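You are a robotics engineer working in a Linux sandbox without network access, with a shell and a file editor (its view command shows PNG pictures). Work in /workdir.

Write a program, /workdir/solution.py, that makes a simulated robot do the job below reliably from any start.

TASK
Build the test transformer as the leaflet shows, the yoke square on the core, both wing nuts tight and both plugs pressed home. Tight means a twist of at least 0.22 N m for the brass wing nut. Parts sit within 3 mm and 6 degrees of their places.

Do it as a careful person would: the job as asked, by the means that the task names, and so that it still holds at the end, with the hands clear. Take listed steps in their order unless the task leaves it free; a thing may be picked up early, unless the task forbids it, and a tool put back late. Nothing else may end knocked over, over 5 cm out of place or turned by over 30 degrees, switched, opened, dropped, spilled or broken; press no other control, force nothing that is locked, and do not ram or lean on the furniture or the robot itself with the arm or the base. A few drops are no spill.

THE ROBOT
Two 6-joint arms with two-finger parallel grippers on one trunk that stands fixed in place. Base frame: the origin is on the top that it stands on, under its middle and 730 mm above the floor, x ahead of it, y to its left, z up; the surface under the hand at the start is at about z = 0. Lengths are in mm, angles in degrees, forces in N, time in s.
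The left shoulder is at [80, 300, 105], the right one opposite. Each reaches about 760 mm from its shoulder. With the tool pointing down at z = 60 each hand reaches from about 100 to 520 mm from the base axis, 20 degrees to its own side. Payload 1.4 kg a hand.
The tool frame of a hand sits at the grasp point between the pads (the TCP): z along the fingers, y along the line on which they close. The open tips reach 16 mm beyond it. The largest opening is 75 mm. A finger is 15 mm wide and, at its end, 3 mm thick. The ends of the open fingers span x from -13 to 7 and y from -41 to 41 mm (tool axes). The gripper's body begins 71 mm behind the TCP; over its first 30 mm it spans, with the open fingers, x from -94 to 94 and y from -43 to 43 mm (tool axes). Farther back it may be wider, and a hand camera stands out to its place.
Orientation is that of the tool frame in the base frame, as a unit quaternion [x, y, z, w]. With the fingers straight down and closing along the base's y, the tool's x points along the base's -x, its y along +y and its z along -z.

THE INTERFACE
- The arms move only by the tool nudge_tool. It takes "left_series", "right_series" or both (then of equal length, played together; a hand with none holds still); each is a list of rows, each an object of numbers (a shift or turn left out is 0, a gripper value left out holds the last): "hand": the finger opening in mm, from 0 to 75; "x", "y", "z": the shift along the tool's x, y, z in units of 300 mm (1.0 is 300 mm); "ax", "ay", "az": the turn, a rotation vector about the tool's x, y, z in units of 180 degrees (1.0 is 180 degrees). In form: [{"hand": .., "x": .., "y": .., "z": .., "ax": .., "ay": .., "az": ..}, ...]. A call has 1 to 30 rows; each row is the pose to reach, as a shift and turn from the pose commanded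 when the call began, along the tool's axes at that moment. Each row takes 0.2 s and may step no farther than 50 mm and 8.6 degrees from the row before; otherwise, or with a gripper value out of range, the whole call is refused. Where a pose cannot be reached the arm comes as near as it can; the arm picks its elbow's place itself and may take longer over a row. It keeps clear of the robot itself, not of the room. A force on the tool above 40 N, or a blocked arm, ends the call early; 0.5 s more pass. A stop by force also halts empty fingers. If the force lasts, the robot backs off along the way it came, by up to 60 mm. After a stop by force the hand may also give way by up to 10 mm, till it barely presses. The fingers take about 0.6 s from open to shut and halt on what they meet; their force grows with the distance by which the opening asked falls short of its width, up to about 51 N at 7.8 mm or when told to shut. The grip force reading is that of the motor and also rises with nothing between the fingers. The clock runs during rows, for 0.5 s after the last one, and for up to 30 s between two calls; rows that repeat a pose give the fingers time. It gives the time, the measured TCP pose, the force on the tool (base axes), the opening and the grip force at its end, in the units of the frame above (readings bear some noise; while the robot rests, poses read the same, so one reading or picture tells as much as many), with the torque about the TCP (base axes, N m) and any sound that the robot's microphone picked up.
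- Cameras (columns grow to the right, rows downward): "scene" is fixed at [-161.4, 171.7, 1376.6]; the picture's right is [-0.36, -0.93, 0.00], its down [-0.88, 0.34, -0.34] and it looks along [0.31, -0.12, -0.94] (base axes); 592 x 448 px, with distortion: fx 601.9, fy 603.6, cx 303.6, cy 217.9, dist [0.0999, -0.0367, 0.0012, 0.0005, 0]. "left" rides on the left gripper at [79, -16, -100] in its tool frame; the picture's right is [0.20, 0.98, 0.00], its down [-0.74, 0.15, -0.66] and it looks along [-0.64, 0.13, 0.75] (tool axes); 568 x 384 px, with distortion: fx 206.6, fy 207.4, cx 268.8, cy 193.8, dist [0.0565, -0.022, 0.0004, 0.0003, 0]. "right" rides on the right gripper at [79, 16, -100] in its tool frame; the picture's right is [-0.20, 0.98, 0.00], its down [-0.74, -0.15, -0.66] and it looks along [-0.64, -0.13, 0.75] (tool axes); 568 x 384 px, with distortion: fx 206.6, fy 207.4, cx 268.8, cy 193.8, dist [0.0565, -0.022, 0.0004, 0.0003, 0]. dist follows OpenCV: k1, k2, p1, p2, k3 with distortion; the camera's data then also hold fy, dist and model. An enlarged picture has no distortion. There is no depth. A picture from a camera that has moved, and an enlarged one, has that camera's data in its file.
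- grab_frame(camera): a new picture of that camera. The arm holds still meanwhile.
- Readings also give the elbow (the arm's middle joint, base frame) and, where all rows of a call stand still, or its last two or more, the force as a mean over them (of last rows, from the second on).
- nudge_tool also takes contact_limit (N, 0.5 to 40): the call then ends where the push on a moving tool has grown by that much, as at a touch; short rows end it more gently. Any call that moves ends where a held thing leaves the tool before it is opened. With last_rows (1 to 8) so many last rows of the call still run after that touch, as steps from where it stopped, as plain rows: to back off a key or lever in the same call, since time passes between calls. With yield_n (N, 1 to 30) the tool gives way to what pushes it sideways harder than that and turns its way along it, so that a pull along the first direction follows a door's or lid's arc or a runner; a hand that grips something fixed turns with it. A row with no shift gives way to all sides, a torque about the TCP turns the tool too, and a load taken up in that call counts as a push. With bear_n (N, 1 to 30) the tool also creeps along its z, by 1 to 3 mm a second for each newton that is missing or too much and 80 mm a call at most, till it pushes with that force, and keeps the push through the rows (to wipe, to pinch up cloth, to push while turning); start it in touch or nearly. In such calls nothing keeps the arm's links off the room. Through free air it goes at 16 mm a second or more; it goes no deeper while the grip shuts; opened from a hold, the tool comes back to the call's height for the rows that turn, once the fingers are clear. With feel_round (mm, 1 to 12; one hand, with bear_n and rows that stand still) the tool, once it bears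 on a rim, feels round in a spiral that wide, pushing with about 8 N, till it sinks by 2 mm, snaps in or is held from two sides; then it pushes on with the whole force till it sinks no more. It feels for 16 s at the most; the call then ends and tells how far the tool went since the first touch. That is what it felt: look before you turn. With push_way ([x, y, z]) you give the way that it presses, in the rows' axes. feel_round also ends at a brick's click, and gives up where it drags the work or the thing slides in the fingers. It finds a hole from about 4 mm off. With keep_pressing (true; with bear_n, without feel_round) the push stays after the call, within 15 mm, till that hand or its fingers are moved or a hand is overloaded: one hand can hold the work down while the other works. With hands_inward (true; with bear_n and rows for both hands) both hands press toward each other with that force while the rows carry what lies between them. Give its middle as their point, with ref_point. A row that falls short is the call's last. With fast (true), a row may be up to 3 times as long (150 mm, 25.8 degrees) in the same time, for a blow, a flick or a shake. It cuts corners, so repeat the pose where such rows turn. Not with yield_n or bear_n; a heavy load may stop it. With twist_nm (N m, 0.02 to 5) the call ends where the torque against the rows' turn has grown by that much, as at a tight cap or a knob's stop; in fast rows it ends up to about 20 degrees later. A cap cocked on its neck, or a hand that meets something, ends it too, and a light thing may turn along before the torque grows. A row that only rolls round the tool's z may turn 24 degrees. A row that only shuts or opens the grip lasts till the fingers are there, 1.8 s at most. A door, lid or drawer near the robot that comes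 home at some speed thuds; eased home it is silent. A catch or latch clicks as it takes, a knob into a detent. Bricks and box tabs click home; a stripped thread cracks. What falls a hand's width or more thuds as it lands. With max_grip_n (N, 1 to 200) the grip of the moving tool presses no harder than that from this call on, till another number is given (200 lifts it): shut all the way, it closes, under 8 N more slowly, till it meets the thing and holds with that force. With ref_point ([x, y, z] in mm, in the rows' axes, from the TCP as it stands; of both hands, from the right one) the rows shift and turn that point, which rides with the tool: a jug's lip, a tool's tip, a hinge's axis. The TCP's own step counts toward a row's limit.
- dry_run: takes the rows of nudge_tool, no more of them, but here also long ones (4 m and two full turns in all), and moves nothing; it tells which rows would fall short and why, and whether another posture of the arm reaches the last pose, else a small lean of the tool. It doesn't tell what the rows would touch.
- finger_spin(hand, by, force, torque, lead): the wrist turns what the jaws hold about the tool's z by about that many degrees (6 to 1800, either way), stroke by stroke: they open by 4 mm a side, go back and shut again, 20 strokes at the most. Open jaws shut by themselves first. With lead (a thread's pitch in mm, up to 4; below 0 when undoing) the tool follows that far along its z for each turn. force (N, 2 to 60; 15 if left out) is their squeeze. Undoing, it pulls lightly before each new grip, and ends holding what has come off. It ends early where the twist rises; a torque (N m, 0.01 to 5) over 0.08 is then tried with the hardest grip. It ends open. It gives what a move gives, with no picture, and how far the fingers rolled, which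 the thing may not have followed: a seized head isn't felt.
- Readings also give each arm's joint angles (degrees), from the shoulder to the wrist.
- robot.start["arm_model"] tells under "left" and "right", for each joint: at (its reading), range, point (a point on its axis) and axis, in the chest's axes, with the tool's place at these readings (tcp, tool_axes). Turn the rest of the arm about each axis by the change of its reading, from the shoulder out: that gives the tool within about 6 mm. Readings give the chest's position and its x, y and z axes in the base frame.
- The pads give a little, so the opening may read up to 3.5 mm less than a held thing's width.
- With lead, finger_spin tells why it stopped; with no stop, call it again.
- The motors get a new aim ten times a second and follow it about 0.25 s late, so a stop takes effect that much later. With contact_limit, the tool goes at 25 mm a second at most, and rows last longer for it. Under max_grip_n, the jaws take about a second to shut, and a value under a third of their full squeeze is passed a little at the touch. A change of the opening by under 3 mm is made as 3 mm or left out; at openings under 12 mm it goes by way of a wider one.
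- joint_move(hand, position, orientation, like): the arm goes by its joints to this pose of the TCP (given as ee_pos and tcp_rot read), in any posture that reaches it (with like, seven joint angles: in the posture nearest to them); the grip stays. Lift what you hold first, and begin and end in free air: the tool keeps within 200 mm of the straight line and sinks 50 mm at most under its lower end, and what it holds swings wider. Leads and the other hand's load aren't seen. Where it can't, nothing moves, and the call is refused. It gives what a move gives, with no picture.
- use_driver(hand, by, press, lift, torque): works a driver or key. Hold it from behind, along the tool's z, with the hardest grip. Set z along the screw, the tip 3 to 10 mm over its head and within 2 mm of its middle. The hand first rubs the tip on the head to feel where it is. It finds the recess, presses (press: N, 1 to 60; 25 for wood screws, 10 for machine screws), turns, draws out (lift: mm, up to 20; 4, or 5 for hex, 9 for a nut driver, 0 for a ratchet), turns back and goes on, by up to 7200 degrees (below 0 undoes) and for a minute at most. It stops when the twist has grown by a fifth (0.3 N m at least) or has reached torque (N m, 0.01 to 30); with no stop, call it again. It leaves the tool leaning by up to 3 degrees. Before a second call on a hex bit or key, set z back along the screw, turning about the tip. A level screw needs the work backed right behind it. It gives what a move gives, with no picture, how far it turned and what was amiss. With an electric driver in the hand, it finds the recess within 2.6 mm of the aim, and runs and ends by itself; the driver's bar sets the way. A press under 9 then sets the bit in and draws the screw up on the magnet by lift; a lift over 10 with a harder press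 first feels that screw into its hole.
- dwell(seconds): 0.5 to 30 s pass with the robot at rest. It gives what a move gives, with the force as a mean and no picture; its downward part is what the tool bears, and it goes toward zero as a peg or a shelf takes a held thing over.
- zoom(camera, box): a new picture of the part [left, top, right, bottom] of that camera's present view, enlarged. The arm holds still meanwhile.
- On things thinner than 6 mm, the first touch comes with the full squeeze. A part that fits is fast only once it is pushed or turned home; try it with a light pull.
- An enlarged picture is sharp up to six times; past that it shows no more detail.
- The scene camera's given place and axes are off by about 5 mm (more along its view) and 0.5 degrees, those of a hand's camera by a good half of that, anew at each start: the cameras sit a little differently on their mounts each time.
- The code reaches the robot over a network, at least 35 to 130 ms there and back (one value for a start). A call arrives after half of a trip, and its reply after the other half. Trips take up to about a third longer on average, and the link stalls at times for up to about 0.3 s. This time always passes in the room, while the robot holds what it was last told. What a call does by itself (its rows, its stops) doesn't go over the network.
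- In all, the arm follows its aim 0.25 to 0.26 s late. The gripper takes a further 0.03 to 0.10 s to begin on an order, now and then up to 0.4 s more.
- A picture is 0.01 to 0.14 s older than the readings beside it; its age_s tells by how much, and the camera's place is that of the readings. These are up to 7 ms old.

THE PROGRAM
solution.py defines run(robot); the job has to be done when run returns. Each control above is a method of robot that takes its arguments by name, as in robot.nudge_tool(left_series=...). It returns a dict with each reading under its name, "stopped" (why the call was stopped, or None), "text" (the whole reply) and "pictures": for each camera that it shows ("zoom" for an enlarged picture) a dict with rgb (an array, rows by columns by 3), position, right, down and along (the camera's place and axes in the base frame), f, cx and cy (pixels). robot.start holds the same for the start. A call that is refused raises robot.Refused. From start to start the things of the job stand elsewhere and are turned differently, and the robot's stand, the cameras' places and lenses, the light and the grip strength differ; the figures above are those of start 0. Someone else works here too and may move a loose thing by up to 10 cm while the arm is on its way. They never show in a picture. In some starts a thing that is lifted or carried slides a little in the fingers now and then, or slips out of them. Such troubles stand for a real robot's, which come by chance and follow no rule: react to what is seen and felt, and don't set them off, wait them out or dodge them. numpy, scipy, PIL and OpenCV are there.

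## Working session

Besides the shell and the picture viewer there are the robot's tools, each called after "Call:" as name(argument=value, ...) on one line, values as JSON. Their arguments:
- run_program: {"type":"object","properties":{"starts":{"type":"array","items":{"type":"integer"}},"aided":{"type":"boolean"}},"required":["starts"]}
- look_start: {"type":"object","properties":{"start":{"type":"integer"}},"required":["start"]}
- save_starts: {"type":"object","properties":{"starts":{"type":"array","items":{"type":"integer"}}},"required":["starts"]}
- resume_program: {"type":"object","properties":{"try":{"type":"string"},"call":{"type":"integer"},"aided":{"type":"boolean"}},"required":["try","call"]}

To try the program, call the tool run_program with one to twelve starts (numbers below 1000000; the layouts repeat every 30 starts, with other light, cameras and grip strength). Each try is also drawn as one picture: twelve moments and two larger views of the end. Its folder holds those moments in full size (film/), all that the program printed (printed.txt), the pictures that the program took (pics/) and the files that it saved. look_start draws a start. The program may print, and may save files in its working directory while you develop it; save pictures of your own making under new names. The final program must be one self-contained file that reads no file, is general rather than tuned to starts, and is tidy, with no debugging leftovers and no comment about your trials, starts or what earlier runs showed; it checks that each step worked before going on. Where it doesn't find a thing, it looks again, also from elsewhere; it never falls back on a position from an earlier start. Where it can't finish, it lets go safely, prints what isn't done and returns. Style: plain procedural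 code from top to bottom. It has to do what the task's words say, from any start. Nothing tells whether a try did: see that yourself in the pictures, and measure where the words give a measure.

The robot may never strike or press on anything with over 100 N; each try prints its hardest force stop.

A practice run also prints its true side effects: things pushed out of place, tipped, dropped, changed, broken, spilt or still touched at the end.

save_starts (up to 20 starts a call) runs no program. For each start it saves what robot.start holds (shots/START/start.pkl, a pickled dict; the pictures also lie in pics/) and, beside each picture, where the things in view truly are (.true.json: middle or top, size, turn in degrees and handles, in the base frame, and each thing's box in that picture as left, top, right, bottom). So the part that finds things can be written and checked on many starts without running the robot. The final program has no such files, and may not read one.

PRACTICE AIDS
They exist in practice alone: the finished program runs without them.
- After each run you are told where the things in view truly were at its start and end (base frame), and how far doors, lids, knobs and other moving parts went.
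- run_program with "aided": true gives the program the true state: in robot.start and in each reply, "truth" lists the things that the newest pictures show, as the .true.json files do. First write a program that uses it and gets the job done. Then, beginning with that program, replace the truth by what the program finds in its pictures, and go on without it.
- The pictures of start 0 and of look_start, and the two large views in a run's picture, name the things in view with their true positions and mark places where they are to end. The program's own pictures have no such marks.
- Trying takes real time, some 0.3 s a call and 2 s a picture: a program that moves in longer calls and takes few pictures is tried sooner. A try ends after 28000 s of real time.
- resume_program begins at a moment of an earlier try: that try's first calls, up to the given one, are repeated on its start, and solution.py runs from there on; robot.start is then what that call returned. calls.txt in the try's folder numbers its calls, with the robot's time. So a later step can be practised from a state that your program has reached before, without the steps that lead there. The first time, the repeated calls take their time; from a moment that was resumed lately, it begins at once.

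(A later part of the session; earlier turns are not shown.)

```bash
cd /workdir; cp -r src src_021; cat src/00_head.py src/10_shapes.py src/15_parts.py src/20_fit.py
```

```text
"""Builds the test transformer of the leaflet with two arms and their hand cameras.

Every part is a small solid model whose edges are fitted to enlarged pictures. The
fits also calibrate the arms, whose readings are off by degrees, and guide each part
onto its place. Lengths are in mm, angles in degrees, poses are 4 x 4 matrices.
"""
from contextlib import suppress
from functools import lru_cache

import cv2
import numpy as np
from scipy.spatial import ConvexHull
from scipy.spatial.transform import Rotation

cv2.setNumThreads(1)
EYE = np.eye(4)
SIDES = ("left", "right")
S = {}  # all that is known at present: readings, commands, calibration, parts


# ---------------------------------------------------------------- poses

def shift(x=0.0, y=0.0, z=0.0):
    pose = np.eye(4)
    pose[:3, 3] = x, y, z
    return pose


def turn(axis, degrees):
    i, j = {"x": (1, 2), "y": (2, 0), "z": (0, 1)}[axis]
    pose = np.eye(4)
    pose[i, i] = pose[j, j] = np.cos(np.radians(degrees))
    pose[j, i] = np.sin(np.radians(degrees))
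    pose[i, j] = -pose[j, i]
    return pose


def inv(pose):
    back = np.eye(4)
    back[:3, :3] = pose[:3, :3].T
    back[:3, 3] = -pose[:3, :3].T @ pose[:3, 3]
    return back


def apply(pose, points):
    return np.asarray(points, float) @ pose[:3, :3].T + pose[:3, 3]


def from_six(six):
    """The pose of a shift and a rotation vector."""
    pose = shift(*six[:3])
    pose[:3, :3] = cv2.Rodrigues(np.radians(np.asarray(six[3:], float)))[0]
    return pose


def to_six(pose):
    return np.r_[pose[:3, 3], np.degrees(Rotation.from_matrix(pose[:3, :3]).as_rotvec())]


def carry(pose):
    """The matrix that takes a small shift and turn from a pose's own frame into the outer one."""
    x, y, z = np.radians(pose[:3, 3])
    matrix = np.kron(np.eye(2), pose[:3, :3])
    matrix[:3, 3:] = np.array([[0, -z, y], [z, 0, -x], [-y, x, 0]]) @ pose[:3, :3]
    return matrix


def spread(*deviations):
    return np.diag(np.square(deviations, dtype=float))


def between(a, b, share):
    return a @ from_six(share * to_six(inv(a) @ b))


def apart(a, b):
    """How far two poses are from each other: (mm, degrees)."""
    six = to_six(inv(a) @ b)
    return norm(six[:3]), norm(six[3:])


def miss_of(pose, place):
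    """The shift and the turn, along the base's axes, that take a place to a pose."""
    return np.r_[(pose - place)[:3, 3], to_six(pose @ inv(place))[3:]]


def moved(pose, six):
    """A pose shifted, and turned about its own origin, along the base's axes."""
    return shift(*pose[:3, 3]) @ from_six(six) @ shift(*-pose[:3, 3]) @ pose


def norm(v):
    return np.linalg.norm(v, axis=-1)


def unit(v):
    return v / np.maximum(norm(v), 1e-9)[..., None]


def wrap(degrees, period=360.0):
    return (degrees + period / 2) % period - period / 2


def bearing(v):
    return np.degrees(np.arctan2(v[1], v[0]))


# ---------------------------------------------------------------- solid models

def block(x, y, z, rounded=0.0):
    """The corner points of a box with these ranges."""
    corners = np.array([(a, b, c) for a in x for b in y for c in z], float)
    if not rounded:
        return corners
    out = np.sign(corners - corners.mean(0))
    ways = unit(np.array([(a, b, 3 - a - b) for a in range(4) for b in range(4 - a)], float))
    return (corners[:, None] + rounded * out[:, None] * (ways - 1)).reshape(-1, 3)


def rod(x, y, rings, facets=16):
    """The points of an upright round body with rings of (radius, z)."""
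    a = np.arange(facets) * 2 * np.pi / facets
    return np.vstack([np.c_[x + r * np.cos(a), y + r * np.sin(a), np.full(facets, z)] for r, z in rings])


def faces_of(points):
    planes = ConvexHull(points).equations
    return planes[np.unique(planes.round(4), axis=0, return_index=True)[1]]


def edges_of(points, spacing):
    """Samples of a convex body's edges: point, direction, both faces' normals, length, sharpness."""
    hull, rows = ConvexHull(points), []
    for i, corners in enumerate(hull.simplices):
        for k, j in enumerate(hull.neighbors[i]):
            n1, n2 = hull.equations[i, :3], hull.equations[j, :3]
            if j > i and n1 @ n2 < 0.9999:
                a, b = points[corners[k - 1]], points[corners[k - 2]]
                count = int(np.ceil(norm(b - a) / spacing))
                along = a + (b - a) * ((np.arange(count) + 0.5) / count)[:, None]
                rest = np.r_[unit(b - a), n1, n2, norm(b - a) / count, n1 @ n2 < 0.6]
                rows.append(np.c_[along, np.tile(rest, (count, 1))])
    return np.vstack(rows)


def model(bodies=(), fill=(), outlines=(), hollows=(), spacing=1.0):
    """Bodies and fill are (paint, points) and hide things; bodies, outlines and hollows have edges."""
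    edges = [edges_of(p, spacing) for p in (*[p for _, p in bodies], *outlines)]
    for points in hollows:
        rim = edges_of(points, spacing)
        rim[:, 6:12] = 0
        edges.append(rim[rim[:, 13] > 0])
    paints, solids = zip(*bodies, *fill)
    low, high = np.array([p.min(0) for p in solids]), np.array([p.max(0) for p in solids])
    return {"edges": np.vstack([np.zeros((0, 14)), *edges]), "paints": paints,
            "faces": [faces_of(p) for p in solids], "middles": (low + high) / 2, "halves": (high - low) / 2,
            "corners": block(*zip(low.min(0), high.max(0)))}


def pierced(paint, x, y, z, at=(0.0,)):
    """A slab with square holes for the core's legs, as the arguments of model()."""
    h = 13.6
    cuts = [-y] + [c + s for c in at for s in (-h, h)] + [y]
    fill = [block((-x, -h), (-y, y), z), block((h, x), (-y, y), z)]
    fill += [block((-x, x), cuts[i:i + 2], z) for i in range(0, len(cuts), 2)]
    return {"fill": [(paint, p) for p in fill], "outlines": [block((-x, x), (-y, y), z)],
            "hollows": [block((-h, h), (c - h, c + h), z) for c in at]}


def stand_model(*more):
    bodies = [("slate", block((-60, 60), (-105, 105), (14, 28.4), 3.6)), ("dark", block((-13, 13), (-29, 29), (28, 54))), *more]
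    for s, paint in ((1, "red"), (-1, "blue")):
        bodies += [("dark", block((-13, 13), (s * 29, s * 55), (28, 120))),
                   ("any", rod(0, s * 90, [(6, 28), (6, 145.7)], 6)),
                   ("any", rod(0, s * 90, [(3, 145.7), (3, 167.2), (2.2, 168)])),
                   (paint, block((-54, -42), (s * 27, s * 57), (27, 28.5)))]
        bodies += [("dark", block((t * 13.3, t * 23.8), (s * 18.2, s * 65.7), (28.3, 53.8))) for t in (1, -1)]
    return model(bodies, spacing=1.5)


def coil_model(paint):
    top, bottom = pierced(paint, 28, 28, (47.5, 50)), pierced(paint, 28, 28, (0, 2.5))
    winding = [("copper", block((-25, 25), (-25, 25), (2.5, 44), 3))]
    sockets = [rod(-36.1, y, [(r, 49), (r, 50)], 24) for y in (-9.5, 9.5) for r in (2.3, 3.6)]
    return model([(paint, block((-44, -25), (-18.8, 18.8), (31, 50)))], top["fill"] + bottom["fill"] + winding,
                 top["outlines"] + bottom["outlines"], top["hollows"] + sockets)


def nut_model():
    wing = [(6.5, 1.25), (16.5, 7.9), (17, 9.3), (17, 17.6), (16.3, 19.2), (15.2, 19.9), (10.9, 19.9), (9.9, 19.3), (6.5, 12.1)]
    wings = [np.array([(x, s * y, z) for x in (-1.5, 1.5) for y, z in wing]) for s in (1, -1)]
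    return model([("brass", p) for p in (rod(0, 0, [(7.5, 0), (7.5, 11)], 32), *wings)],
                 hollows=[rod(0, 0, [(3.36, 0), (3.36, 11)], 24)], spacing=0.7)


def plug_model(paint, height, extras=()):
    pins = [("brass", rod(0, y, [(1.88, 0), (1.88, -14), (1.1, -15)])) for y in (-9.5, 9.5)]
    return model([(paint, block((-6.5, 6.5), (-16, 16), (0, height), 2)), *pins, *extras], spacing=0.8)


BULB = rod(0, 0, [(5.9 * np.cos(a), 28.45 + 5.9 * np.sin(a)) for a in np.radians(range(-50, 76, 25))])
SHAPES = {
    "stand": stand_model(),
    "stand with bar": stand_model(("steel", block((-11, 11), (-102, 102), (146, 154)))),
    "spacer": model(**pierced("tan", 24, 24, (0, 8))),
    "red coil": coil_model("red"),
    "blue coil": coil_model("blue"),
    "plate": model(**pierced("brown", 24, 68, (0, 6), (-42, 42))),
    "yoke": model([("dark", block((-13, 13), (-55, 55), (0, 26)))]),
    "bar": model([("steel", block((-11, 11), (-102, 102), (0, 8)))],
                 hollows=[rod(0, y, [(3.7, 7), (3.7, 8)], 24) for y in (-90, 90)]),
    "nut": nut_model(),
    "bridging plug": plug_model("dark", 26),
    "lamp plug": plug_model("yellow", 18, [("any", rod(0, 0, [(5, 18), (5, 22.45)])), ("any", BULB)]),
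    "holder": model([("tan", block((-15, 15), (-65, 65), (0, 16)))],
                    hollows=[rod(0, y, [(2.7, 15), (2.7, 16)]) for y in (-49.5, -30.5, 30.5, 49.5)]),
    "plate rack": model([("tan", block((-30, 30), (s * 59.4, s * 67), (0, 11.8))) for s in (1, -1)]),
    "bar rack": model([("tan", block((-24.6, 24.6), (s * 56.2, s * 63.6), (0, 11.8))) for s in (1, -1)]),
}


def tips_model(opening):
    """The outlines of the fingertips."""
    points = np.array([(5.1, 0, 14.8), (6.2, 0, 13.7), (-5.4, 0, 14.8), (5.1, 1.5, 14.8), (6.2, 2.55, 13.7), (-5.4, 1.5, 14.8),
                       (6.05, -0.1, -6), (-23.1, -0.1, -6), (6.05, 6.2, -6), (-23.1, 3, -6)])
    tips = model([("dark", (points + (0, opening / 2, 0)) * (1, s, 1)) for s in (1, -1)], spacing=0.4)
    tips["edges"] = tips["edges"][tips["edges"][:, 2] > -5.5]
    tips["edges"][:, 13] = 0
    return tips


# ---------------------------------------------------------------- the parts and how they may lie

MAT, FOOT = 10.0, 28.4  # the heights of the board's mat and of the stand's foot
ROUND, HALF, QUARTER = range(0, 360, 15), range(0, 180, 12), range(0, 90, 15)
ON_SIDE = [turn("y", 90), turn("x", 90), turn("x", -90), turn("x", 180)]


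def resting(shape, attitude=EYE, raised=0.0):
    """The pose in which a model lies on the mat in this attitude."""
    return shift(0, 0, MAT + raised - apply(attitude, shape["edges"][:, :3])[:, 2].min()) @ attitude


def rests(kind):
    """How a part may lie, the usual ways first: (pose, the turns about the vertical that differ)."""
    shape = SHAPES[kind]
    if kind in ("plate", "bar"):
        return [(resting(shape, raised=12), HALF), (resting(shape), HALF)]
    if kind.endswith("coil"):
        return [(resting(shape, attitude), ROUND) for attitude in (EYE, *ON_SIDE)]
    if kind.endswith("plug"):
        odd = [(resting(shape, turn("x", 90)), ROUND)] + [(resting(shape, turn("x", 180)), HALF)] * (kind == "bridging plug")
        return [(resting(shape, turn("y", 90)), ROUND), (resting(shape, raised=1), HALF), *odd]
    if kind == "nut":  # upright, on the hub and one wing, or on the hub's rim and both wings
        lying = [turn("y", 90) @ turn("z", 19.5), turn("y", 90) @ turn("z", -19.5), turn("y", 124)]
        return [(resting(shape), HALF)] + [(resting(shape, attitude), ROUND) for attitude in lying]
    return [(resting(shape), QUARTER if kind == "spacer" else HALF)]


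# ---------------------------------------------------------------- fitting models to pictures

def to_pixels(picture, points):
    """Where points of the camera's frame show in an enlarged picture."""
    return points[..., :2] / np.maximum(points[..., 2:], 1.0) * picture["f"] + picture["middle"]


def in_picture(picture, pixels, rim=3):
    height, width = picture["image"].shape[:2]
    return (pixels > rim).all(-1) & (pixels < (width - 1 - rim, height - 1 - rim)).all(-1)


def sample(image, pixels):
    flat = pixels.reshape(len(pixels), -1, 2).astype(np.float32)
    values = cv2.remap(image, flat, None, cv2.INTER_LINEAR, borderMode=cv2.BORDER_REPLICATE)
    return values.reshape(pixels.shape[:-1] + image.shape[2:])


def cast(points, shape, pose, growth=0.0):
    """Follows the rays to points of the camera's frame: the share of the way to the first solid, and which."""
    shares, hits = np.full(len(points), np.inf), np.full(len(points), -1)
    rays, eye = unit(points), inv(pose)[:3, 3]
    for k, (centre, radius) in enumerate(zip(apply(pose, shape["middles"]), norm(shape["halves"] + growth))):
        near = np.flatnonzero(centre @ centre - (rays @ centre) ** 2 < radius ** 2)
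        if len(near):
            faces = shape["faces"][k]
            slope = points[near] @ (pose[:3, :3] @ faces[:, :3].T)
            cross = (growth - faces[:, :3] @ eye - faces[:, 3]) / np.where(np.abs(slope) < 1e-9, 1e-9, slope)
            enter = np.where(slope < 0, cross, 0).max(1)
            first = enter < np.minimum(np.where(slope >= 0, cross, np.inf).min(1), shares[near])
            shares[near[first]], hits[near[first]] = enter[first], k
    return shares, hits


def hidden(points, screens):
    """Which points of the camera's frame lie behind one of the screens: (model, pose, growth)."""
    behind = np.zeros(len(points), bool)
    for shape, pose, growth in screens:
        behind |= cast(points, shape, pose, growth)[0] < 1
    return behind


def seen_edges(shape, pose, picture, screens, gap=5.0, most=500):
    """The samples of a model's edges that show in the picture, about gap pixels apart."""
    edges = shape["edges"]
    sight = inv(pose)[:3, 3] - edges[:, :3]
    front1, front2 = (sight * edges[:, 6:9]).sum(1) >= 0, (sight * edges[:, 9:12]).sum(1) >= 0
    edges = edges[np.where(edges[:, 13] > 0, front1 | front2, front1 != front2)]
    points = apply(pose, edges[:, :3])
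    pixels = to_pixels(picture, points)
    length = norm(to_pixels(picture, points + edges[:, 3:6] @ pose[:3, :3].T) - pixels) * edges[:, 12]
    length *= in_picture(picture, pixels) & (points[:, 2] > 10)
    steps = np.floor(np.cumsum(length) / max(gap, length.sum() / (1.5 * most)))
    keep = np.flatnonzero(np.diff(steps, prepend=0) > 0)
    return edges[keep[~hidden(points[keep], [(shape, pose, -0.12), *screens])]]


def project_edges(edges, pose, picture):
    """The samples' pixels and the normals of the edges there."""
    points = apply(pose, edges[:, :3])
    pixels = to_pixels(picture, points)
    way = unit(to_pixels(picture, points + 0.1 * edges[:, 3:6] @ pose[:3, :3].T) - pixels)
    return pixels, way[:, ::-1] * (-1, 1)


def find_steps(picture, pixels, normals, reach):
    """The three clearest steps in colour across each sample: their offsets and their weights."""
    offsets = np.arange(-reach - 2, reach + 3, dtype=float)
    line = pixels[:, None] + offsets[:, None] * normals[:, None]
    sideways = normals[:, None, ::-1] * (-1.5, 1.5)
    profile = sum(sample(picture["image"], line + k * sideways) for k in (-1, 0, 1)) / 3
    step = norm(profile[:, 2:] - profile[:, :-2]) / 2
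    a, b, c = step[:, :-2], step[:, 1:-1], step[:, 2:]
    peak = np.where((b >= a) & (b > c) & (b > picture["grain"]), b, 0)
    place = offsets[2:-2] + 0.5 * (a - c) / np.minimum(a - 2 * b + c, -1e-6)
    best = np.argsort(-peak, axis=1)[:, :3]
    peak, place = np.take_along_axis(peak, best, 1), np.take_along_axis(place, best, 1)
    return np.where(peak > 0, place, 1e3), peak / (peak + 3 * picture["grain"]) * np.sqrt(peak / (peak[:, :1] + 1e-6))


def edge_jacobian(edges, pose, picture, normals):
    """How the samples move across their edges as the model shifts and turns in its own frame."""
    points = apply(pose, edges[:, :3])
    slope = np.c_[normals, -(normals * points[:, :2]).sum(1) / points[:, 2]] * (picture["f"] / points[:, 2:])
    slope = slope @ pose[:3, :3]
    return np.c_[slope, np.radians(np.cross(edges[:, :3], slope))]


def refine(shape, pose, pictures, screens, doubt, reaches=(8, 5, 3, 2), prior=None):
    """Fits the pose of a model in the camera's frame; doubt is the covariance of the prior pose.

    Gives the pose, the share of the visible edges that were met, their number, and what the
    pictures tell about the pose as an information matrix. It also gives the model's axis across which
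    the fewest edges were met, as a slide of one pixel, and the share of those that were.
    """
    prior, stiffness = pose if prior is None else prior, np.linalg.inv(doubt)
    fit = {"pose": pose, "met": 0.0, "count": 0, "information": np.zeros((6, 6)), "support": 0.0, "slide": np.zeros(3)}
    for reach in reaches:
        views = []
        for picture in pictures:
            edges = seen_edges(shape, pose, picture, screens)
            if len(edges) > 5:
                pixels, normals = project_edges(edges, pose, picture)
                views.append((picture, edges, pixels, normals, *find_steps(picture, pixels, normals, reach)))
        if not views:
            break
        for width in (0.6 * reach, 0.45 * reach, 0.35 * reach, 0.3 * reach):
            rows, misses, weights = [], [], []
            for picture, edges, pixels, normals, place, clear in views:
                miss = place - ((to_pixels(picture, apply(pose, edges[:, :3])) - pixels) * normals).sum(1)[:, None]
                weight = clear / (1 + (miss / width) ** 2) ** 2
                best = np.arange(len(edges)), weight.argmax(1)
                rows.append(edge_jacobian(edges, pose, picture, normals))
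                misses.append(miss[best])
                weights.append(weight[best])
            rows, misses, weights = np.vstack(rows), np.concatenate(misses), np.concatenate(weights)
            information = rows.T @ (rows * weights[:, None]) / max(width, 1.0) ** 2 / 2
            pull = rows.T @ (weights * misses) / max(width, 1.0) ** 2 / 2 + stiffness @ to_six(inv(pose) @ prior)
            pose = pose @ from_six(np.linalg.solve(information + stiffness, pull))
        telling = rows[:, :3] ** 2
        shares = (telling[np.abs(misses) < 1.5].sum(0) + telling.max()) / (telling.sum(0) + telling.max())
        fit = {"pose": pose, "met": np.mean(np.abs(misses) < 1.0), "count": len(misses), "information": information,
               "support": shares.min(), "slide": np.eye(3)[shares.argmin()] / np.sqrt(telling[:, shares.argmin()].max() + 1e-6)}
    return fit


def prepare(shot, mat):
    """An enlarged picture, made ready for fitting."""
    image = cv2.GaussianBlur(shot["rgb"].astype(np.float32), (0, 0), 0.8)
    grain = np.median(norm(image[::4, 2::4] - image[::4, :-2:4][:, :image[:, 2::4].shape[1]])) / 2
    return {"image": image, "f": shot["f"], "middle": np.array([shot["cx"], shot["cy"]]), "grain": 1.2 + 1.5 * grain,
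            "mat": mat}
```

```bash
cd /workdir; cat src/25_paint.py src/30_arm.py src/40_room.py
```

```text
# ---------------------------------------------------------------- finding things by their paints

# The ranges of log(red / green), log(blue / green) and log(brightness), each against the mat's.
PAINTS = {"red": ((0.6, 9), (-0.35, 0.1), (-9, 9)), "blue": ((-0.5, 0.25), (0.2, 0.9), (-9, 9)),
          "brass": ((0.2, 0.65), (-9, -0.22), (-9, 9)), "brown": ((0.38, 0.7), (-0.38, -0.13), (-0.7, 0.2)),
          "dark": ((0.18, 0.33), (-0.18, 0.02), (-9, -0.15)), "tan": ((0.3, 0.52), (-0.58, -0.25), (-0.7, 0.5)),
          "yellow": ((0.22, 0.5), (-9, -0.6), (-0.4, 0.6)), "steel": ((0.15, 0.33), (-0.2, -0.05), (0.05, 9)),
          "slate": ((-0.03, 0.12), (0.07, 0.14), (-0.5, 0.3))}


def tints(image):
    logs = np.log(image[::2, ::2].astype(np.float32) + 6)
    return np.dstack([logs[..., 0] - logs[..., 1], logs[..., 2] - logs[..., 1], logs.max(-1)])


def mat_tint(tint, guess=(-0.27, 0.14, 5.1), within=(0.17, 0.15, 0.8)):
    """The mat's colour in a picture: that of the pixels which are near the guess."""
    mat = (np.abs(tint - guess) < within).all(-1)
    return np.median(tint[mat], axis=0) if mat.mean() > 0.03 else np.array(guess)


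def paint_map(picture, paint):
    """How much each pixel of a picture, at half its size, looks like a paint."""
    if "tints" not in picture:
        tint = tints(picture["image"])
        picture["tints"] = tint - mat_tint(tint, picture["mat"], (0.09, 0.05, 0.6))
    if paint not in picture:
        low, high = np.array(PAINTS[paint]).T
        beyond = np.maximum(np.maximum(low - picture["tints"], picture["tints"] - high), 0) / (0.045, 0.045, 0.15)
        deep_shade = np.clip(-0.6 - picture["tints"][..., 2], 0, 0.6) * (paint == "dark")
        picture[paint] = np.maximum(np.exp(-0.5 * (beyond ** 2).sum(-1)), deep_shade)
    return picture[paint]


def depth_map(picture, screens):
    """How far the nearest of the screens is from the camera, at a quarter of the picture's size."""
    height, width = picture["image"].shape[:2]
    pixels = np.stack(np.meshgrid(np.arange(0, width, 4), np.arange(0, height, 4)), -1)
    rays = np.c_[((pixels - picture["middle"]) / picture["f"]).reshape(-1, 2), np.ones(pixels.size // 2)]
    depths = [cast(rays, shape, pose, growth + 0.5)[0] for shape, pose, growth in screens]
    return np.min([np.full(len(rays), np.inf), *depths], axis=0).reshape(pixels.shape[:2])


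def look_up(values, pixels, step):
    cells = np.clip(np.rint(pixels / step).astype(int), 0, np.array(values.shape[1::-1]) - 1)
    return values[cells[..., 1], cells[..., 0]]


def swatch(shape, pose, across=20):
    """Points that show on a model at this pose, with their paints, and points just around it, with none."""
    growth = 2 + 0.04 * np.ptp(shape["corners"], axis=0).min()
    corners = apply(pose, shape["corners"] + growth * np.sign(shape["corners"] - shape["corners"].mean(0)))
    middle, size, angle = cv2.minAreaRect((corners[:, :2] / np.maximum(corners[:, 2:], 20)).astype(np.float32))
    step = np.sqrt(size[0] * size[1]) / across
    grid = np.stack(np.meshgrid(*[np.arange(step / 2, s, step) - s / 2 for s in size]), -1).reshape(-1, 2)
    rays = np.c_[grid @ turn("z", -angle)[:2, :2] + middle, np.ones(len(grid))]
    shares, solids = cast(rays, shape, pose)
    shares[solids < 0] = cast(rays[solids < 0], shape, pose, growth)[0]
    hit = np.isfinite(shares)
    return apply(inv(pose), rays[hit] * shares[hit, None]), np.array([*shape["paints"], ""])[solids[hit]]


def likeness(shape, poses, picture, depths, across=20):
    """For like poses of a model: how well its paints show in the picture, and how much of it is in view."""
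    points, paints = swatch(shape, poses[0], across)
    points = points @ poses[:, :3, :3].transpose(0, 2, 1) + poses[:, None, :3, 3]
    pixels = to_pixels(picture, points)
    inside, nearest = in_picture(picture, pixels, 0), look_up(depths, pixels, 4)
    seen, total, weight = inside & (nearest > points[..., 2] - 2), 0.0, 1e-9
    for paint in PAINTS.keys() & set(paints):
        own = paints == paint
        share = seen[:, own] / np.sqrt(own.sum())
        total = total + (share * look_up(paint_map(picture, paint), pixels[:, own], 2)).sum(1)
        weight = weight + share.sum(1) + 0.05 * np.sqrt(own.sum())
    rim = paints == ""
    free = (inside & np.isinf(nearest))[:, rim]
    spill = (free * look_up(paint_map(picture, shape["paints"][0]), pixels[:, rim], 2)).sum(1) / (free.sum(1) + 2)
    return total / weight - 0.6 * spill, seen[:, ~rim].sum(1) / max((~rim).sum(), 1)


def scatter(pose, sixes):
    poses = np.tile(EYE, (len(sixes), 1, 1))
    poses[:, :3, :3], poses[:, :3, 3] = Rotation.from_rotvec(np.radians(sixes[:, 3:])).as_matrix(), sixes[:, :3]
    return pose @ poses


def align_paints(shape, pose, picture, depths, doubt):
    """The pose, within the doubt, at which a model's paints show best."""
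    random, stiffness = np.random.default_rng(1), np.linalg.inv(doubt)
    mean, width = np.zeros(6), 1.5 * doubt
    for _ in range(6):
        sixes = np.vstack([mean, random.multivariate_normal(mean, width, 300, method="eigh")])
        score = likeness(shape, scatter(pose, sixes), picture, depths, 28)[0]
        best = sixes[np.argsort(0.004 * ((sixes @ stiffness) * sixes).sum(1) - score)[:25]]
        mean, width = best.mean(0), 0.8 * np.cov(best.T) + 0.2 * width
    return pose @ from_six(mean)


def judge(fit, shape, picture, depths):
    """Adds to a fit how much of the model is in view, and its worth from 0 to 1."""
    like, seen = likeness(shape, fit["pose"][None], picture, depths, 28)
    worth = (fit["met"] * np.clip(like[0] + 0.35, 0, 1) + 0.4 * max(like[0] - 0.65, 0)) * min(1, fit["count"] / 30)
    return dict(fit, seen=seen[0], like=like[0], worth=worth)


def match(shape, pose, picture, screens, doubt, good=0.75, depths=None):
    """Fits a model that is near this pose: by its edges, and unless that is good, by its paints first.

    A fit that could slide along the edges which it has met is also tried farther along them.
    """
    depths = depth_map(picture, screens) if depths is None else depths
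    random, fits = np.random.default_rng(2), []

    def fit_from(first, prior, reaches=(8, 5, 3, 2)):
        return judge(refine(shape, first, [picture], screens, doubt, reaches, prior), shape, picture, depths)

    for attempt in range(7):
        if attempt == 1:
            aligned = align_paints(shape, pose, picture, depths, doubt)
        first = pose if attempt == 0 else aligned
        if attempt > 1:
            first = first @ from_six(0.35 * random.multivariate_normal(np.zeros(6), doubt, method="eigh"))
        fits.append(fit_from(first, pose) if attempt == 1 else fit_from(first, pose, (16, 11, 8, 5, 3, 2)))
        if fits[-1]["worth"] > good + 0.1 - 0.03 * attempt:
            break
    best = max(fits, key=lambda fit: fit["worth"])
    if best["support"] > 0.45 or best["met"] < 0.45:
        return best
    slides = [shift(*pixels * best["slide"]) for pixels in (-47, -37, -27, -17, -8, 8, 17, 27, 37, 47)]
    fits = [fit_from(best["pose"] @ slide, pose @ slide) for slide in slides]
    return max([best] + [fit for fit in fits if fit["support"] > 0.45], key=lambda fit: fit["worth"] + 0.3 * fit["support"])


def blobs(picture, paint, size, camera, height, depths, area):
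    """The places at this height, inside the area, where unexplained patches of a paint and of that size show."""
    rows, columns = depths.shape
    pixels = np.stack(np.meshgrid(np.arange(columns), np.arange(rows)), -1) * 4.0
    rays = np.dstack([(pixels - picture["middle"]) / picture["f"], np.ones(depths.shape)]) @ camera[:3, :3].T
    far = (height - camera[2, 3]) / np.minimum(rays[..., 2], -0.05)
    places = camera[:3, 3] + rays * far[..., None]
    inside = ((places[..., :2] > area[0]) & (places[..., :2] < area[1])).all(-1) & np.isinf(depths)
    if not inside.any():
        return []
    patch = cv2.resize(paint_map(picture, paint), (columns, rows), interpolation=cv2.INTER_AREA) * inside
    sigma = 0.3 * size * picture["f"] / np.median(far[inside]) / 4
    strength = cv2.GaussianBlur(patch, (0, 0), sigma) - 0.6 * cv2.GaussianBlur(patch, (0, 0), 2.5 * sigma)
    peaks = (strength == cv2.dilate(strength, np.ones((2 * int(sigma) + 3,) * 2))) & (strength > 0.1)
    return places[peaks][np.argsort(-strength[peaks])][:5]


def planar_doubt(shape, pose, *deviations):
    """A doubt along the base's axes about a model's middle, in the model's own frame."""
    lever = carry(inv(pose) @ shift(*apply(pose, shape["corners"].mean(0))))
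    return lever @ spread(*deviations) @ lever.T


def guesses(shape, ways, picture, camera, depths, area):
    """Where a model may lie in a picture, going by its paints: (score, pose, how far off it may be)."""
    middle, extent, back = shape["corners"].mean(0), np.ptp(shape["corners"], axis=0), inv(camera)
    size = 0.8 * np.sqrt(np.prod(np.sort(extent)[1:]))
    height = min(apply(ways[0][0], middle)[2] + 4, MAT + 29)  # the stand's paint is on its foot
    for place in blobs(picture, shape["paints"][0], size, camera, height, depths, area):
        for rest, turns in ways:
            rest = shift(*-apply(rest, middle)[:2]) @ rest
            steps = np.maximum(np.abs(rest[:2, :3]) @ extent, 30) * 0.09
            grid = np.array([(0, 0)] + [(i, j) for i in range(-3, 4) for j in range(-3, 4)]) * steps
            for angle in turns:
                poses = scatter(shift(*place[:2]) @ turn("z", angle), np.c_[grid, np.zeros((len(grid), 4))]) @ rest
                like, seen = likeness(shape, back @ poses, picture, depths, 15)
                corners = shape["corners"] @ poses[:, :2, :3].transpose(0, 2, 1) + poses[:, None, :2, 3]
                score = like * np.minimum(seen + 0.15, 1) * ((corners > area[0]) & (corners < area[1])).all((1, 2))
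                yield score.max(), poses[score.argmax()], steps.mean()


# ---------------------------------------------------------------- the arms' kinematics

SHOULDER = {"left": shift(60, 300, 105), "right": shift(60, -300, 105)}
LINKS = [(shift(), "z"), (shift(20), "y"), (shift(0, 0, 264), "y"), (shift(245, 0, 60), "y"),
         (shift(74), "z"), (shift(35.3), "x")]
FLANGE = shift(131, 0, -44) @ turn("y", 90)
LOWEST, HIGHEST = np.array([-125, -60, -88, -88, -88, -118]), np.array([125, 118, 80, 88, 88, 118])
DOWN = turn("y", 180)


def chain(base, joints):
    """The frames of the six joints and of the tool."""
    frames = [base]
    for (link, axis), angle in zip(LINKS, joints):
        frames.append(frames[-1] @ link @ turn(axis, angle))
    return frames[1:] + [frames[-1] @ FLANGE]


def solve(base, poses):
    """The joint angles for one tool pose or many; NaN where it is out of reach."""
    wrist = inv(base) @ poses @ inv(LINKS[5][0] @ FLANGE)
    x, y, z = wrist[..., 0, 3], wrist[..., 1, 3], wrist[..., 2, 3]
    yaw = np.arctan2(y, x)
    ahead = np.cos(yaw) * wrist[..., 0, 0] + np.sin(yaw) * wrist[..., 1, 0]
    across = [np.cos(yaw) * wrist[..., 1, k] - np.sin(yaw) * wrist[..., 0, k] for k in range(3)]
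    pitch = np.arctan2(-wrist[..., 2, 0], ahead)
    out, up = np.hypot(x, y) - 20 - 74 * np.cos(pitch), z + 74 * np.sin(pitch)
    span = np.hypot(out, up)
    with np.errstate(invalid="ignore"):
        upper = np.arctan2(out, up) - np.arccos((264 ** 2 + span ** 2 - 245 ** 2 - 60 ** 2) / (2 * 264 * span))
    fore = np.arctan2(60, 245) - np.arctan2(up - 264 * np.cos(upper), out - 264 * np.sin(upper))
    return np.degrees(np.stack([yaw, upper, fore - upper, pitch - fore, np.arcsin(np.clip(across[0], -1, 1)),
                                np.arctan2(-across[2], across[1])], -1))


def pointing(heading, tilt=0.0, lean=0.0):
    """A tool that points down, tilted toward this heading, which is away from its camera."""
    return turn("z", heading) @ turn("y", -tilt) @ turn("x", lean) @ DOWN


# ---------------------------------------------------------------- calibration
# The unknowns: for each arm the error of its base (6), its joints (6) and its tool (6),
# and then the x, y and turn of the board, whose origin is where the stand first stood.

FIRST = {"left": 0, "right": 18}
ARM_DOUBT = [7, 4, 3, 0.5, 0.9, 0.5] + [0.5, 0.7, 0.7, 2.5, 2, 2] + [2, 2, 2, 0.4, 0.4, 0.4]
READING_DOUBT = spread(0.5, 0.5, 0.5, 0.15, 0.15, 0.15)


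def true_chain(side, joints):
    error = S["errors"][FIRST[side]:]
    frames = chain(SHOULDER[side] @ from_six(error[:6]), joints + error[6:12])
    return frames[:6] + [frames[6] @ from_six(error[12:18])]


def tool_at(side, joints=None):
    """Where the tool truly is at these readings of the joints, or at the present ones."""
    return true_chain(side, S[side]["joints"] if joints is None else joints)[6]


def camera_at(side, joints=None):
    return tool_at(side, joints) @ S[side]["mount"]


def joints_for(side, poses):
    """The readings at which the tool truly has these poses."""
    error = S["errors"][FIRST[side]:]
    return solve(SHOULDER[side] @ from_six(error[:6]), poses @ inv(from_six(error[12:18]))) - error[6:12]


def limits(side):
    """The readings between which the joints stay off their stops, whatever their true angles are."""
    error = S["errors"][FIRST[side] + 6:FIRST[side] + 12]
    return LOWEST - np.minimum(error - 1, 0), HIGHEST - np.maximum(error + 1, 0)


def leeway(side, joints):
    """The degrees left to the nearest joint limit."""
    low, high = limits(side)
    return np.nan_to_num(np.minimum(joints - low, high - joints).min(-1), nan=-99)


def board_pose():
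    return shift(*S["errors"][36:38]) @ turn("z", S["errors"][38])


def stand_pose():
    return board_pose() @ S["stand"]


def error_slopes(side, joints, pose):
    """How a thing that the camera sees at this pose seems to move, in its own frame, with the unknowns."""
    frames, back, first = true_chain(side, joints), inv(pose), FIRST[side]
    slopes = np.zeros((6, 39))
    slopes[:, first:first + 6] = carry(back @ SHOULDER[side])
    for k, (_, axis) in enumerate(LINKS):
        slopes[:, first + 6 + k] = carry(back @ frames[k])[:, 3 + "xyz".index(axis)]
    slopes[:, first + 12:first + 18] = carry(back @ frames[6])
    return slopes


def reading_doubt(side, joints, pose):
    lever = carry(inv(pose) @ camera_at(side, joints))
    return lever @ READING_DOUBT @ lever.T


def sight_doubt(side, joints, pose):
    """How unsure it is where a thing of the stand's frame shows to the camera."""
    slopes = error_slopes(side, joints, pose)
    slopes[:, 36:] = -carry(inv(pose) @ board_pose())[:, [0, 1, 5]]
    return slopes @ S["error doubt"] @ slopes.T + reading_doubt(side, joints, pose)


def calibrate():
    """Fits the unknowns to all sightings: of the stand, and of things that lie level on the mat."""
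    stiffness, before = np.linalg.inv(spread(*ARM_DOUBT, *ARM_DOUBT, 1e4, 1e4, 30)), board_pose()
    for _ in range(3):
        matrix, pull = stiffness.copy(), -stiffness @ S["errors"]
        for side, joints, seen, doubt, height in S["sightings"]:
            pose = camera_at(side, joints) @ seen
            slopes, doubt = error_slopes(side, joints, pose), doubt + reading_doubt(side, joints, pose)
            if height is None:
                miss, rows = to_six(inv(board_pose()) @ pose), slice(0, 6)
                slopes[[0, 1, 5], [36, 37, 38]] = -1
            else:
                miss, rows = to_six(inv(level(pose, height)) @ pose), slice(2, 5)
            slopes, miss, weight = slopes[rows], miss[rows], np.linalg.inv(doubt[rows, rows])
            weight /= 1 + miss @ weight @ miss / 30 * (len(S["sightings"]) > 8)
            matrix += slopes.T @ weight @ slopes
            pull -= slopes.T @ weight @ miss
        S["error doubt"] = np.linalg.inv(matrix)
        S["errors"] = S["errors"] + S["error doubt"] @ pull
    for part in S["parts"].values():
        if part["pose"] is not None:
            part["pose"] = board_pose() @ inv(before) @ part["pose"]


def level(pose, height):
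    return shift(*pose[:2, 3], height) @ turn("z", bearing(pose[:2, 0]))


# ---------------------------------------------------------------- keeping clear of things

# A finger from its tip on: z, the x of its back edge, its thickness.
FINGER = np.array([(16, -5, 3), (-12, -29, 9.5), (-32, -49, 16), (-45, -75, 21), (-52, -93, 23), (-60, -93, 24)])
# Round the stand: the table, the board, and the strip behind it with the basket and the leaflet.
ROOM = model(fill=[("any", block((-900, 900), (-900, 900), (-90, 0))), ("any", block((-145, 185), (-440, 440), (-90, MAT))),
                   *[("any", block((x, 900), (-900, 900), (0, z))) for x, z in ((193, 124), (240, 175), (300, 280))]])
ANYWHERE = model(fill=[("any", block((-130, 190), (-260, 260), (0, 170)))])  # the stand, while its place isn't known
TRUNK = model(fill=[("any", block((-40, 40), (-40, 40), (0, 800)))]
              + [("any", block((15, 105), (y - 50, y + 50), (0, 150))) for y in (-300, 300)])
FOREARM = model(fill=[("any", block((-40, 290), (-45, 45), (-40, 110)))])
WRIST = model(fill=[("any", block((-35, 110), (-40, 40), (-40, 95)))])
HAND = model(fill=[("any", block((-95, 100), (-65, 65), (-250, 16)))])
# The middles of balls that cover an arm, as steps (ahead + 1j * up) along its forearm, its wrist and its hand.
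ARM_BALLS = np.array([(x + 40j, 0, 0) for x in (0, 60, 120, 180)]
                     + [(245 + 60j, *steps) for steps in ((0, 0), (74, 0), (74 + 56j, 0), (74, 35))])
# Changes of the shoulder, the elbow and the wrist that raise the hand.
DETOURS = [(0, 0, 0), (-4, 0, 0), (-8, 0, 0), (-14, 0, 0), (-14, 8, 0), (-22, 0, 0), (-24, 14, 0), (-32, 0, 0), (-36, 14, 0),
           (-45, 5, 0), (0, -12, 12), (0, -25, 25), (-10, -30, 40), (0, -15, 0), (0, -30, 0), (0, -25, -20)]


@lru_cache(maxsize=None)
def hand_model(opening):
    """The hand as it hides things from the cameras."""
    solids = [block((-94, 10), (-43, 43), (-85, -57)), block((-80, -8), (-36, 36), (-200, -85))]
    for s in (1, -1):
        for rows in zip(FINGER, FINGER[1:]):
            solids.append(np.array([(x, s * (opening / 2 + y), z) for z, back, thick in rows
                                    for x in (back, 6.5) for y in (0, thick)]))
    return model(fill=[("any", p) for p in solids])


@lru_cache(maxsize=None)
def hand_balls(side, opening):
    """Balls (x, y, z, radius) that cover the hand, with more to spare the farther they are from the tips."""
    balls = []
    for z in (16, 13, 9, 4, -2, -9, -17, -26, -35, -44, -52, -60):
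        back, thick = (np.interp(-z, -FINGER[:, 0], FINGER[:, k]) for k in (1, 2))
        spare = 0.04 * (16 - z)
        balls += [(x, s * (opening / 2 + y), z, spare) for s in (1, -1) for y in (spare, thick)
                  for x in np.linspace(back, 6, 3 + int((16 - z) / 9))]
    balls += [(x, y, -71, 17) for x in np.linspace(-80, -4, 6) for y in np.linspace(-30, 30, 5)]
    balls += [(-44, 0, z, 36) for z in (-100, -125, -150)]
    camera = np.array([86, -18 if side == "left" else 18, -107])
    balls += [(*p, 11) for p in np.linspace((-15, 0, -125), camera, 10)] + [(*camera, 24)]
    return np.array(balls, float)


def held_balls(shape, grip):
    """Points on a held part, in the tool's frame."""
    edges = shape["edges"]
    points = edges[::max(1, len(edges) // 150), :3]
    return np.c_[apply(grip, points), np.zeros(len(points))]


def other_side(side):
    return "right" if side == "left" else "left"


def things_around(but=None):
    """The room, and then all things in it but one, as obstacles: (model, the inverse of its pose)."""
    return [(ROOM, inv(board_pose()))] + [(part["shape"], inv(part["pose"])) for name, part in S["parts"].items()
                                          if part["pose"] is not None and name != but]


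def arm_obstacles(side):
    frames = true_chain(side, S[side]["joints"])
    return [(FOREARM, inv(frames[2])), (WRIST, inv(frames[3])), (HAND, inv(frames[6]))]


def obstacles(side):
    """All that an arm has to keep clear of."""
    return things_around() + arm_obstacles(other_side(side))


def gaps(balls, poses, things, most=25.0):
    """For each pose: the least distance between balls in its frame and these obstacles."""
    least = np.full(len(poses), float(most))
    for shape, back in things:
        local = back @ poses
        points = balls[:, :3] @ local[:, :3, :3].transpose(0, 2, 1) + local[:, None, :3, 3]
        reach = balls[:, 3:] + most
        pose, ball = np.nonzero(((points > shape["corners"][0] - reach) & (points < shape["corners"][-1] + reach)).all(-1))
        if len(pose):
            beyond = np.abs(points[pose, ball][:, None] - shape["middles"]) - shape["halves"]
            distance = norm(np.maximum(beyond, 0)) + np.minimum(beyond.max(-1), 0)
            np.minimum.at(least, pose, distance.min(1) - balls[ball, 3])
    return least


def gap(balls, pose, things):
    return gaps(balls, pose[None], things)[0]


def link_gaps(side, joints, things):
    """For each set of joint angles: the least distance of the forearm and the wrist from the obstacles and the trunk."""
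    yaw, upper, elbow, wrist, aside, _ = np.radians(joints).T[..., None]
    on_forearm, on_wrist, on_hand = ARM_BALLS.T
    plane = 20 + (264j + (on_forearm + (on_wrist + on_hand * np.cos(aside)) * np.exp(-1j * wrist))
                  * np.exp(-1j * elbow)) * np.exp(-1j * upper)
    ground = (plane.real + 1j * on_hand * np.sin(aside)) * np.exp(1j * yaw)
    poses = np.tile(EYE, (plane.size, 1, 1))
    poses[:, :3, 3] = apply(SHOULDER[side], np.stack([ground.real, ground.imag, plane.imag], -1)).reshape(-1, 3)
    least = gaps(np.array([(0, 0, 0, 46.0)]), poses, things + [(TRUNK, EYE)]).reshape(plane.shape).min(1)
    return np.minimum(least, camera_gaps(side, joints))


def camera_gaps(side, joints):
    """For each set of joint angles: the least distance of the hand's camera from its own upper arm and shoulder."""
    _, upper, elbow, wrist, aside, roll = np.radians(joints).T
    off = -18 if side == "left" else 18
    y, z = off * np.cos(roll) + 130 * np.sin(roll), off * np.sin(roll) - 130 * np.cos(roll)
    beyond, across = 74 + 59 * np.cos(aside) - y * np.sin(aside), 59 * np.sin(aside) + y * np.cos(aside)
    plane = 264j + (245 + 60j + (beyond + 1j * z) * np.exp(-1j * wrist)) * np.exp(-1j * elbow)
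    from_arm = np.hypot(np.abs(plane - 1j * np.clip(plane.imag, 0, 264)), across) - 42
    plane = 20 + plane * np.exp(-1j * upper)
    return np.minimum(from_arm, np.hypot(np.abs(plane - 1j * np.minimum(plane.imag, 0)), across) - 48) - 24


def arm_gap(side, joints, balls, things):
    return min(gap(balls, tool_at(side, joints), things), link_gaps(side, joints[None], things)[0])


def moving_balls(side, opening=None):
    """The hand with what it holds."""
    arm = S[side]
    balls = hand_balls(side, round(arm["opening"] if opening is None else opening))
    if arm["holds"]:
        balls = np.vstack([balls, held_balls(S["parts"][arm["holds"]]["shape"], arm["grip"])])
    return balls


def strides(a, b, millimetres, degrees):
    """How many steps of that size the tool needs between two sets of joint angles."""
    poses = [chain(EYE, q)[6] for q in np.linspace(a, b, 7)]
    return 6 * max((np.array(apart(p, q)) / (millimetres, degrees)).max() for p, q in zip(poses, poses[1:]))


def find_way(side, goal, opening, margin):
    """Joint angles to pass on a free way to the goal: straight, or by as small a detour as will do."""
    start, balls, things = S[side]["joints"], moving_balls(side, opening), obstacles(side)
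    spare = [min(margin, arm_gap(side, q, balls, things) - 1.5) for q in (start, goal)]
    known = {}

    def free(a, b):
        if (key := (*a, *b)) not in known:
            count = int(strides(a, b, 14, 5)) + 2
            first, last = (s if q is end else margin for s, q, end in zip(spare, (a, b), (start, goal)))
            known[key] = all(arm_gap(side, a + (b - a) * k / count, balls, things)
                             >= min(margin, first + 2 * k - 2, last + 2 * (count - k) - 2)
                             for k in sorted(range(1, count + 1), key=lambda k: k % 4))
        return known[key]

    for pair in sorted(((a, b) for a in DETOURS for b in DETOURS), key=lambda pair: np.abs(pair).sum()):
        vias = [np.clip(q + (0, *detour, 0, 0), *limits(side)) for q, detour in zip((start, goal), pair) if any(detour)]
        way = [start, *vias, goal]
        if all(free(a, b) for a, b in zip(way, way[1:])):
            return way[1:]
    return None
```

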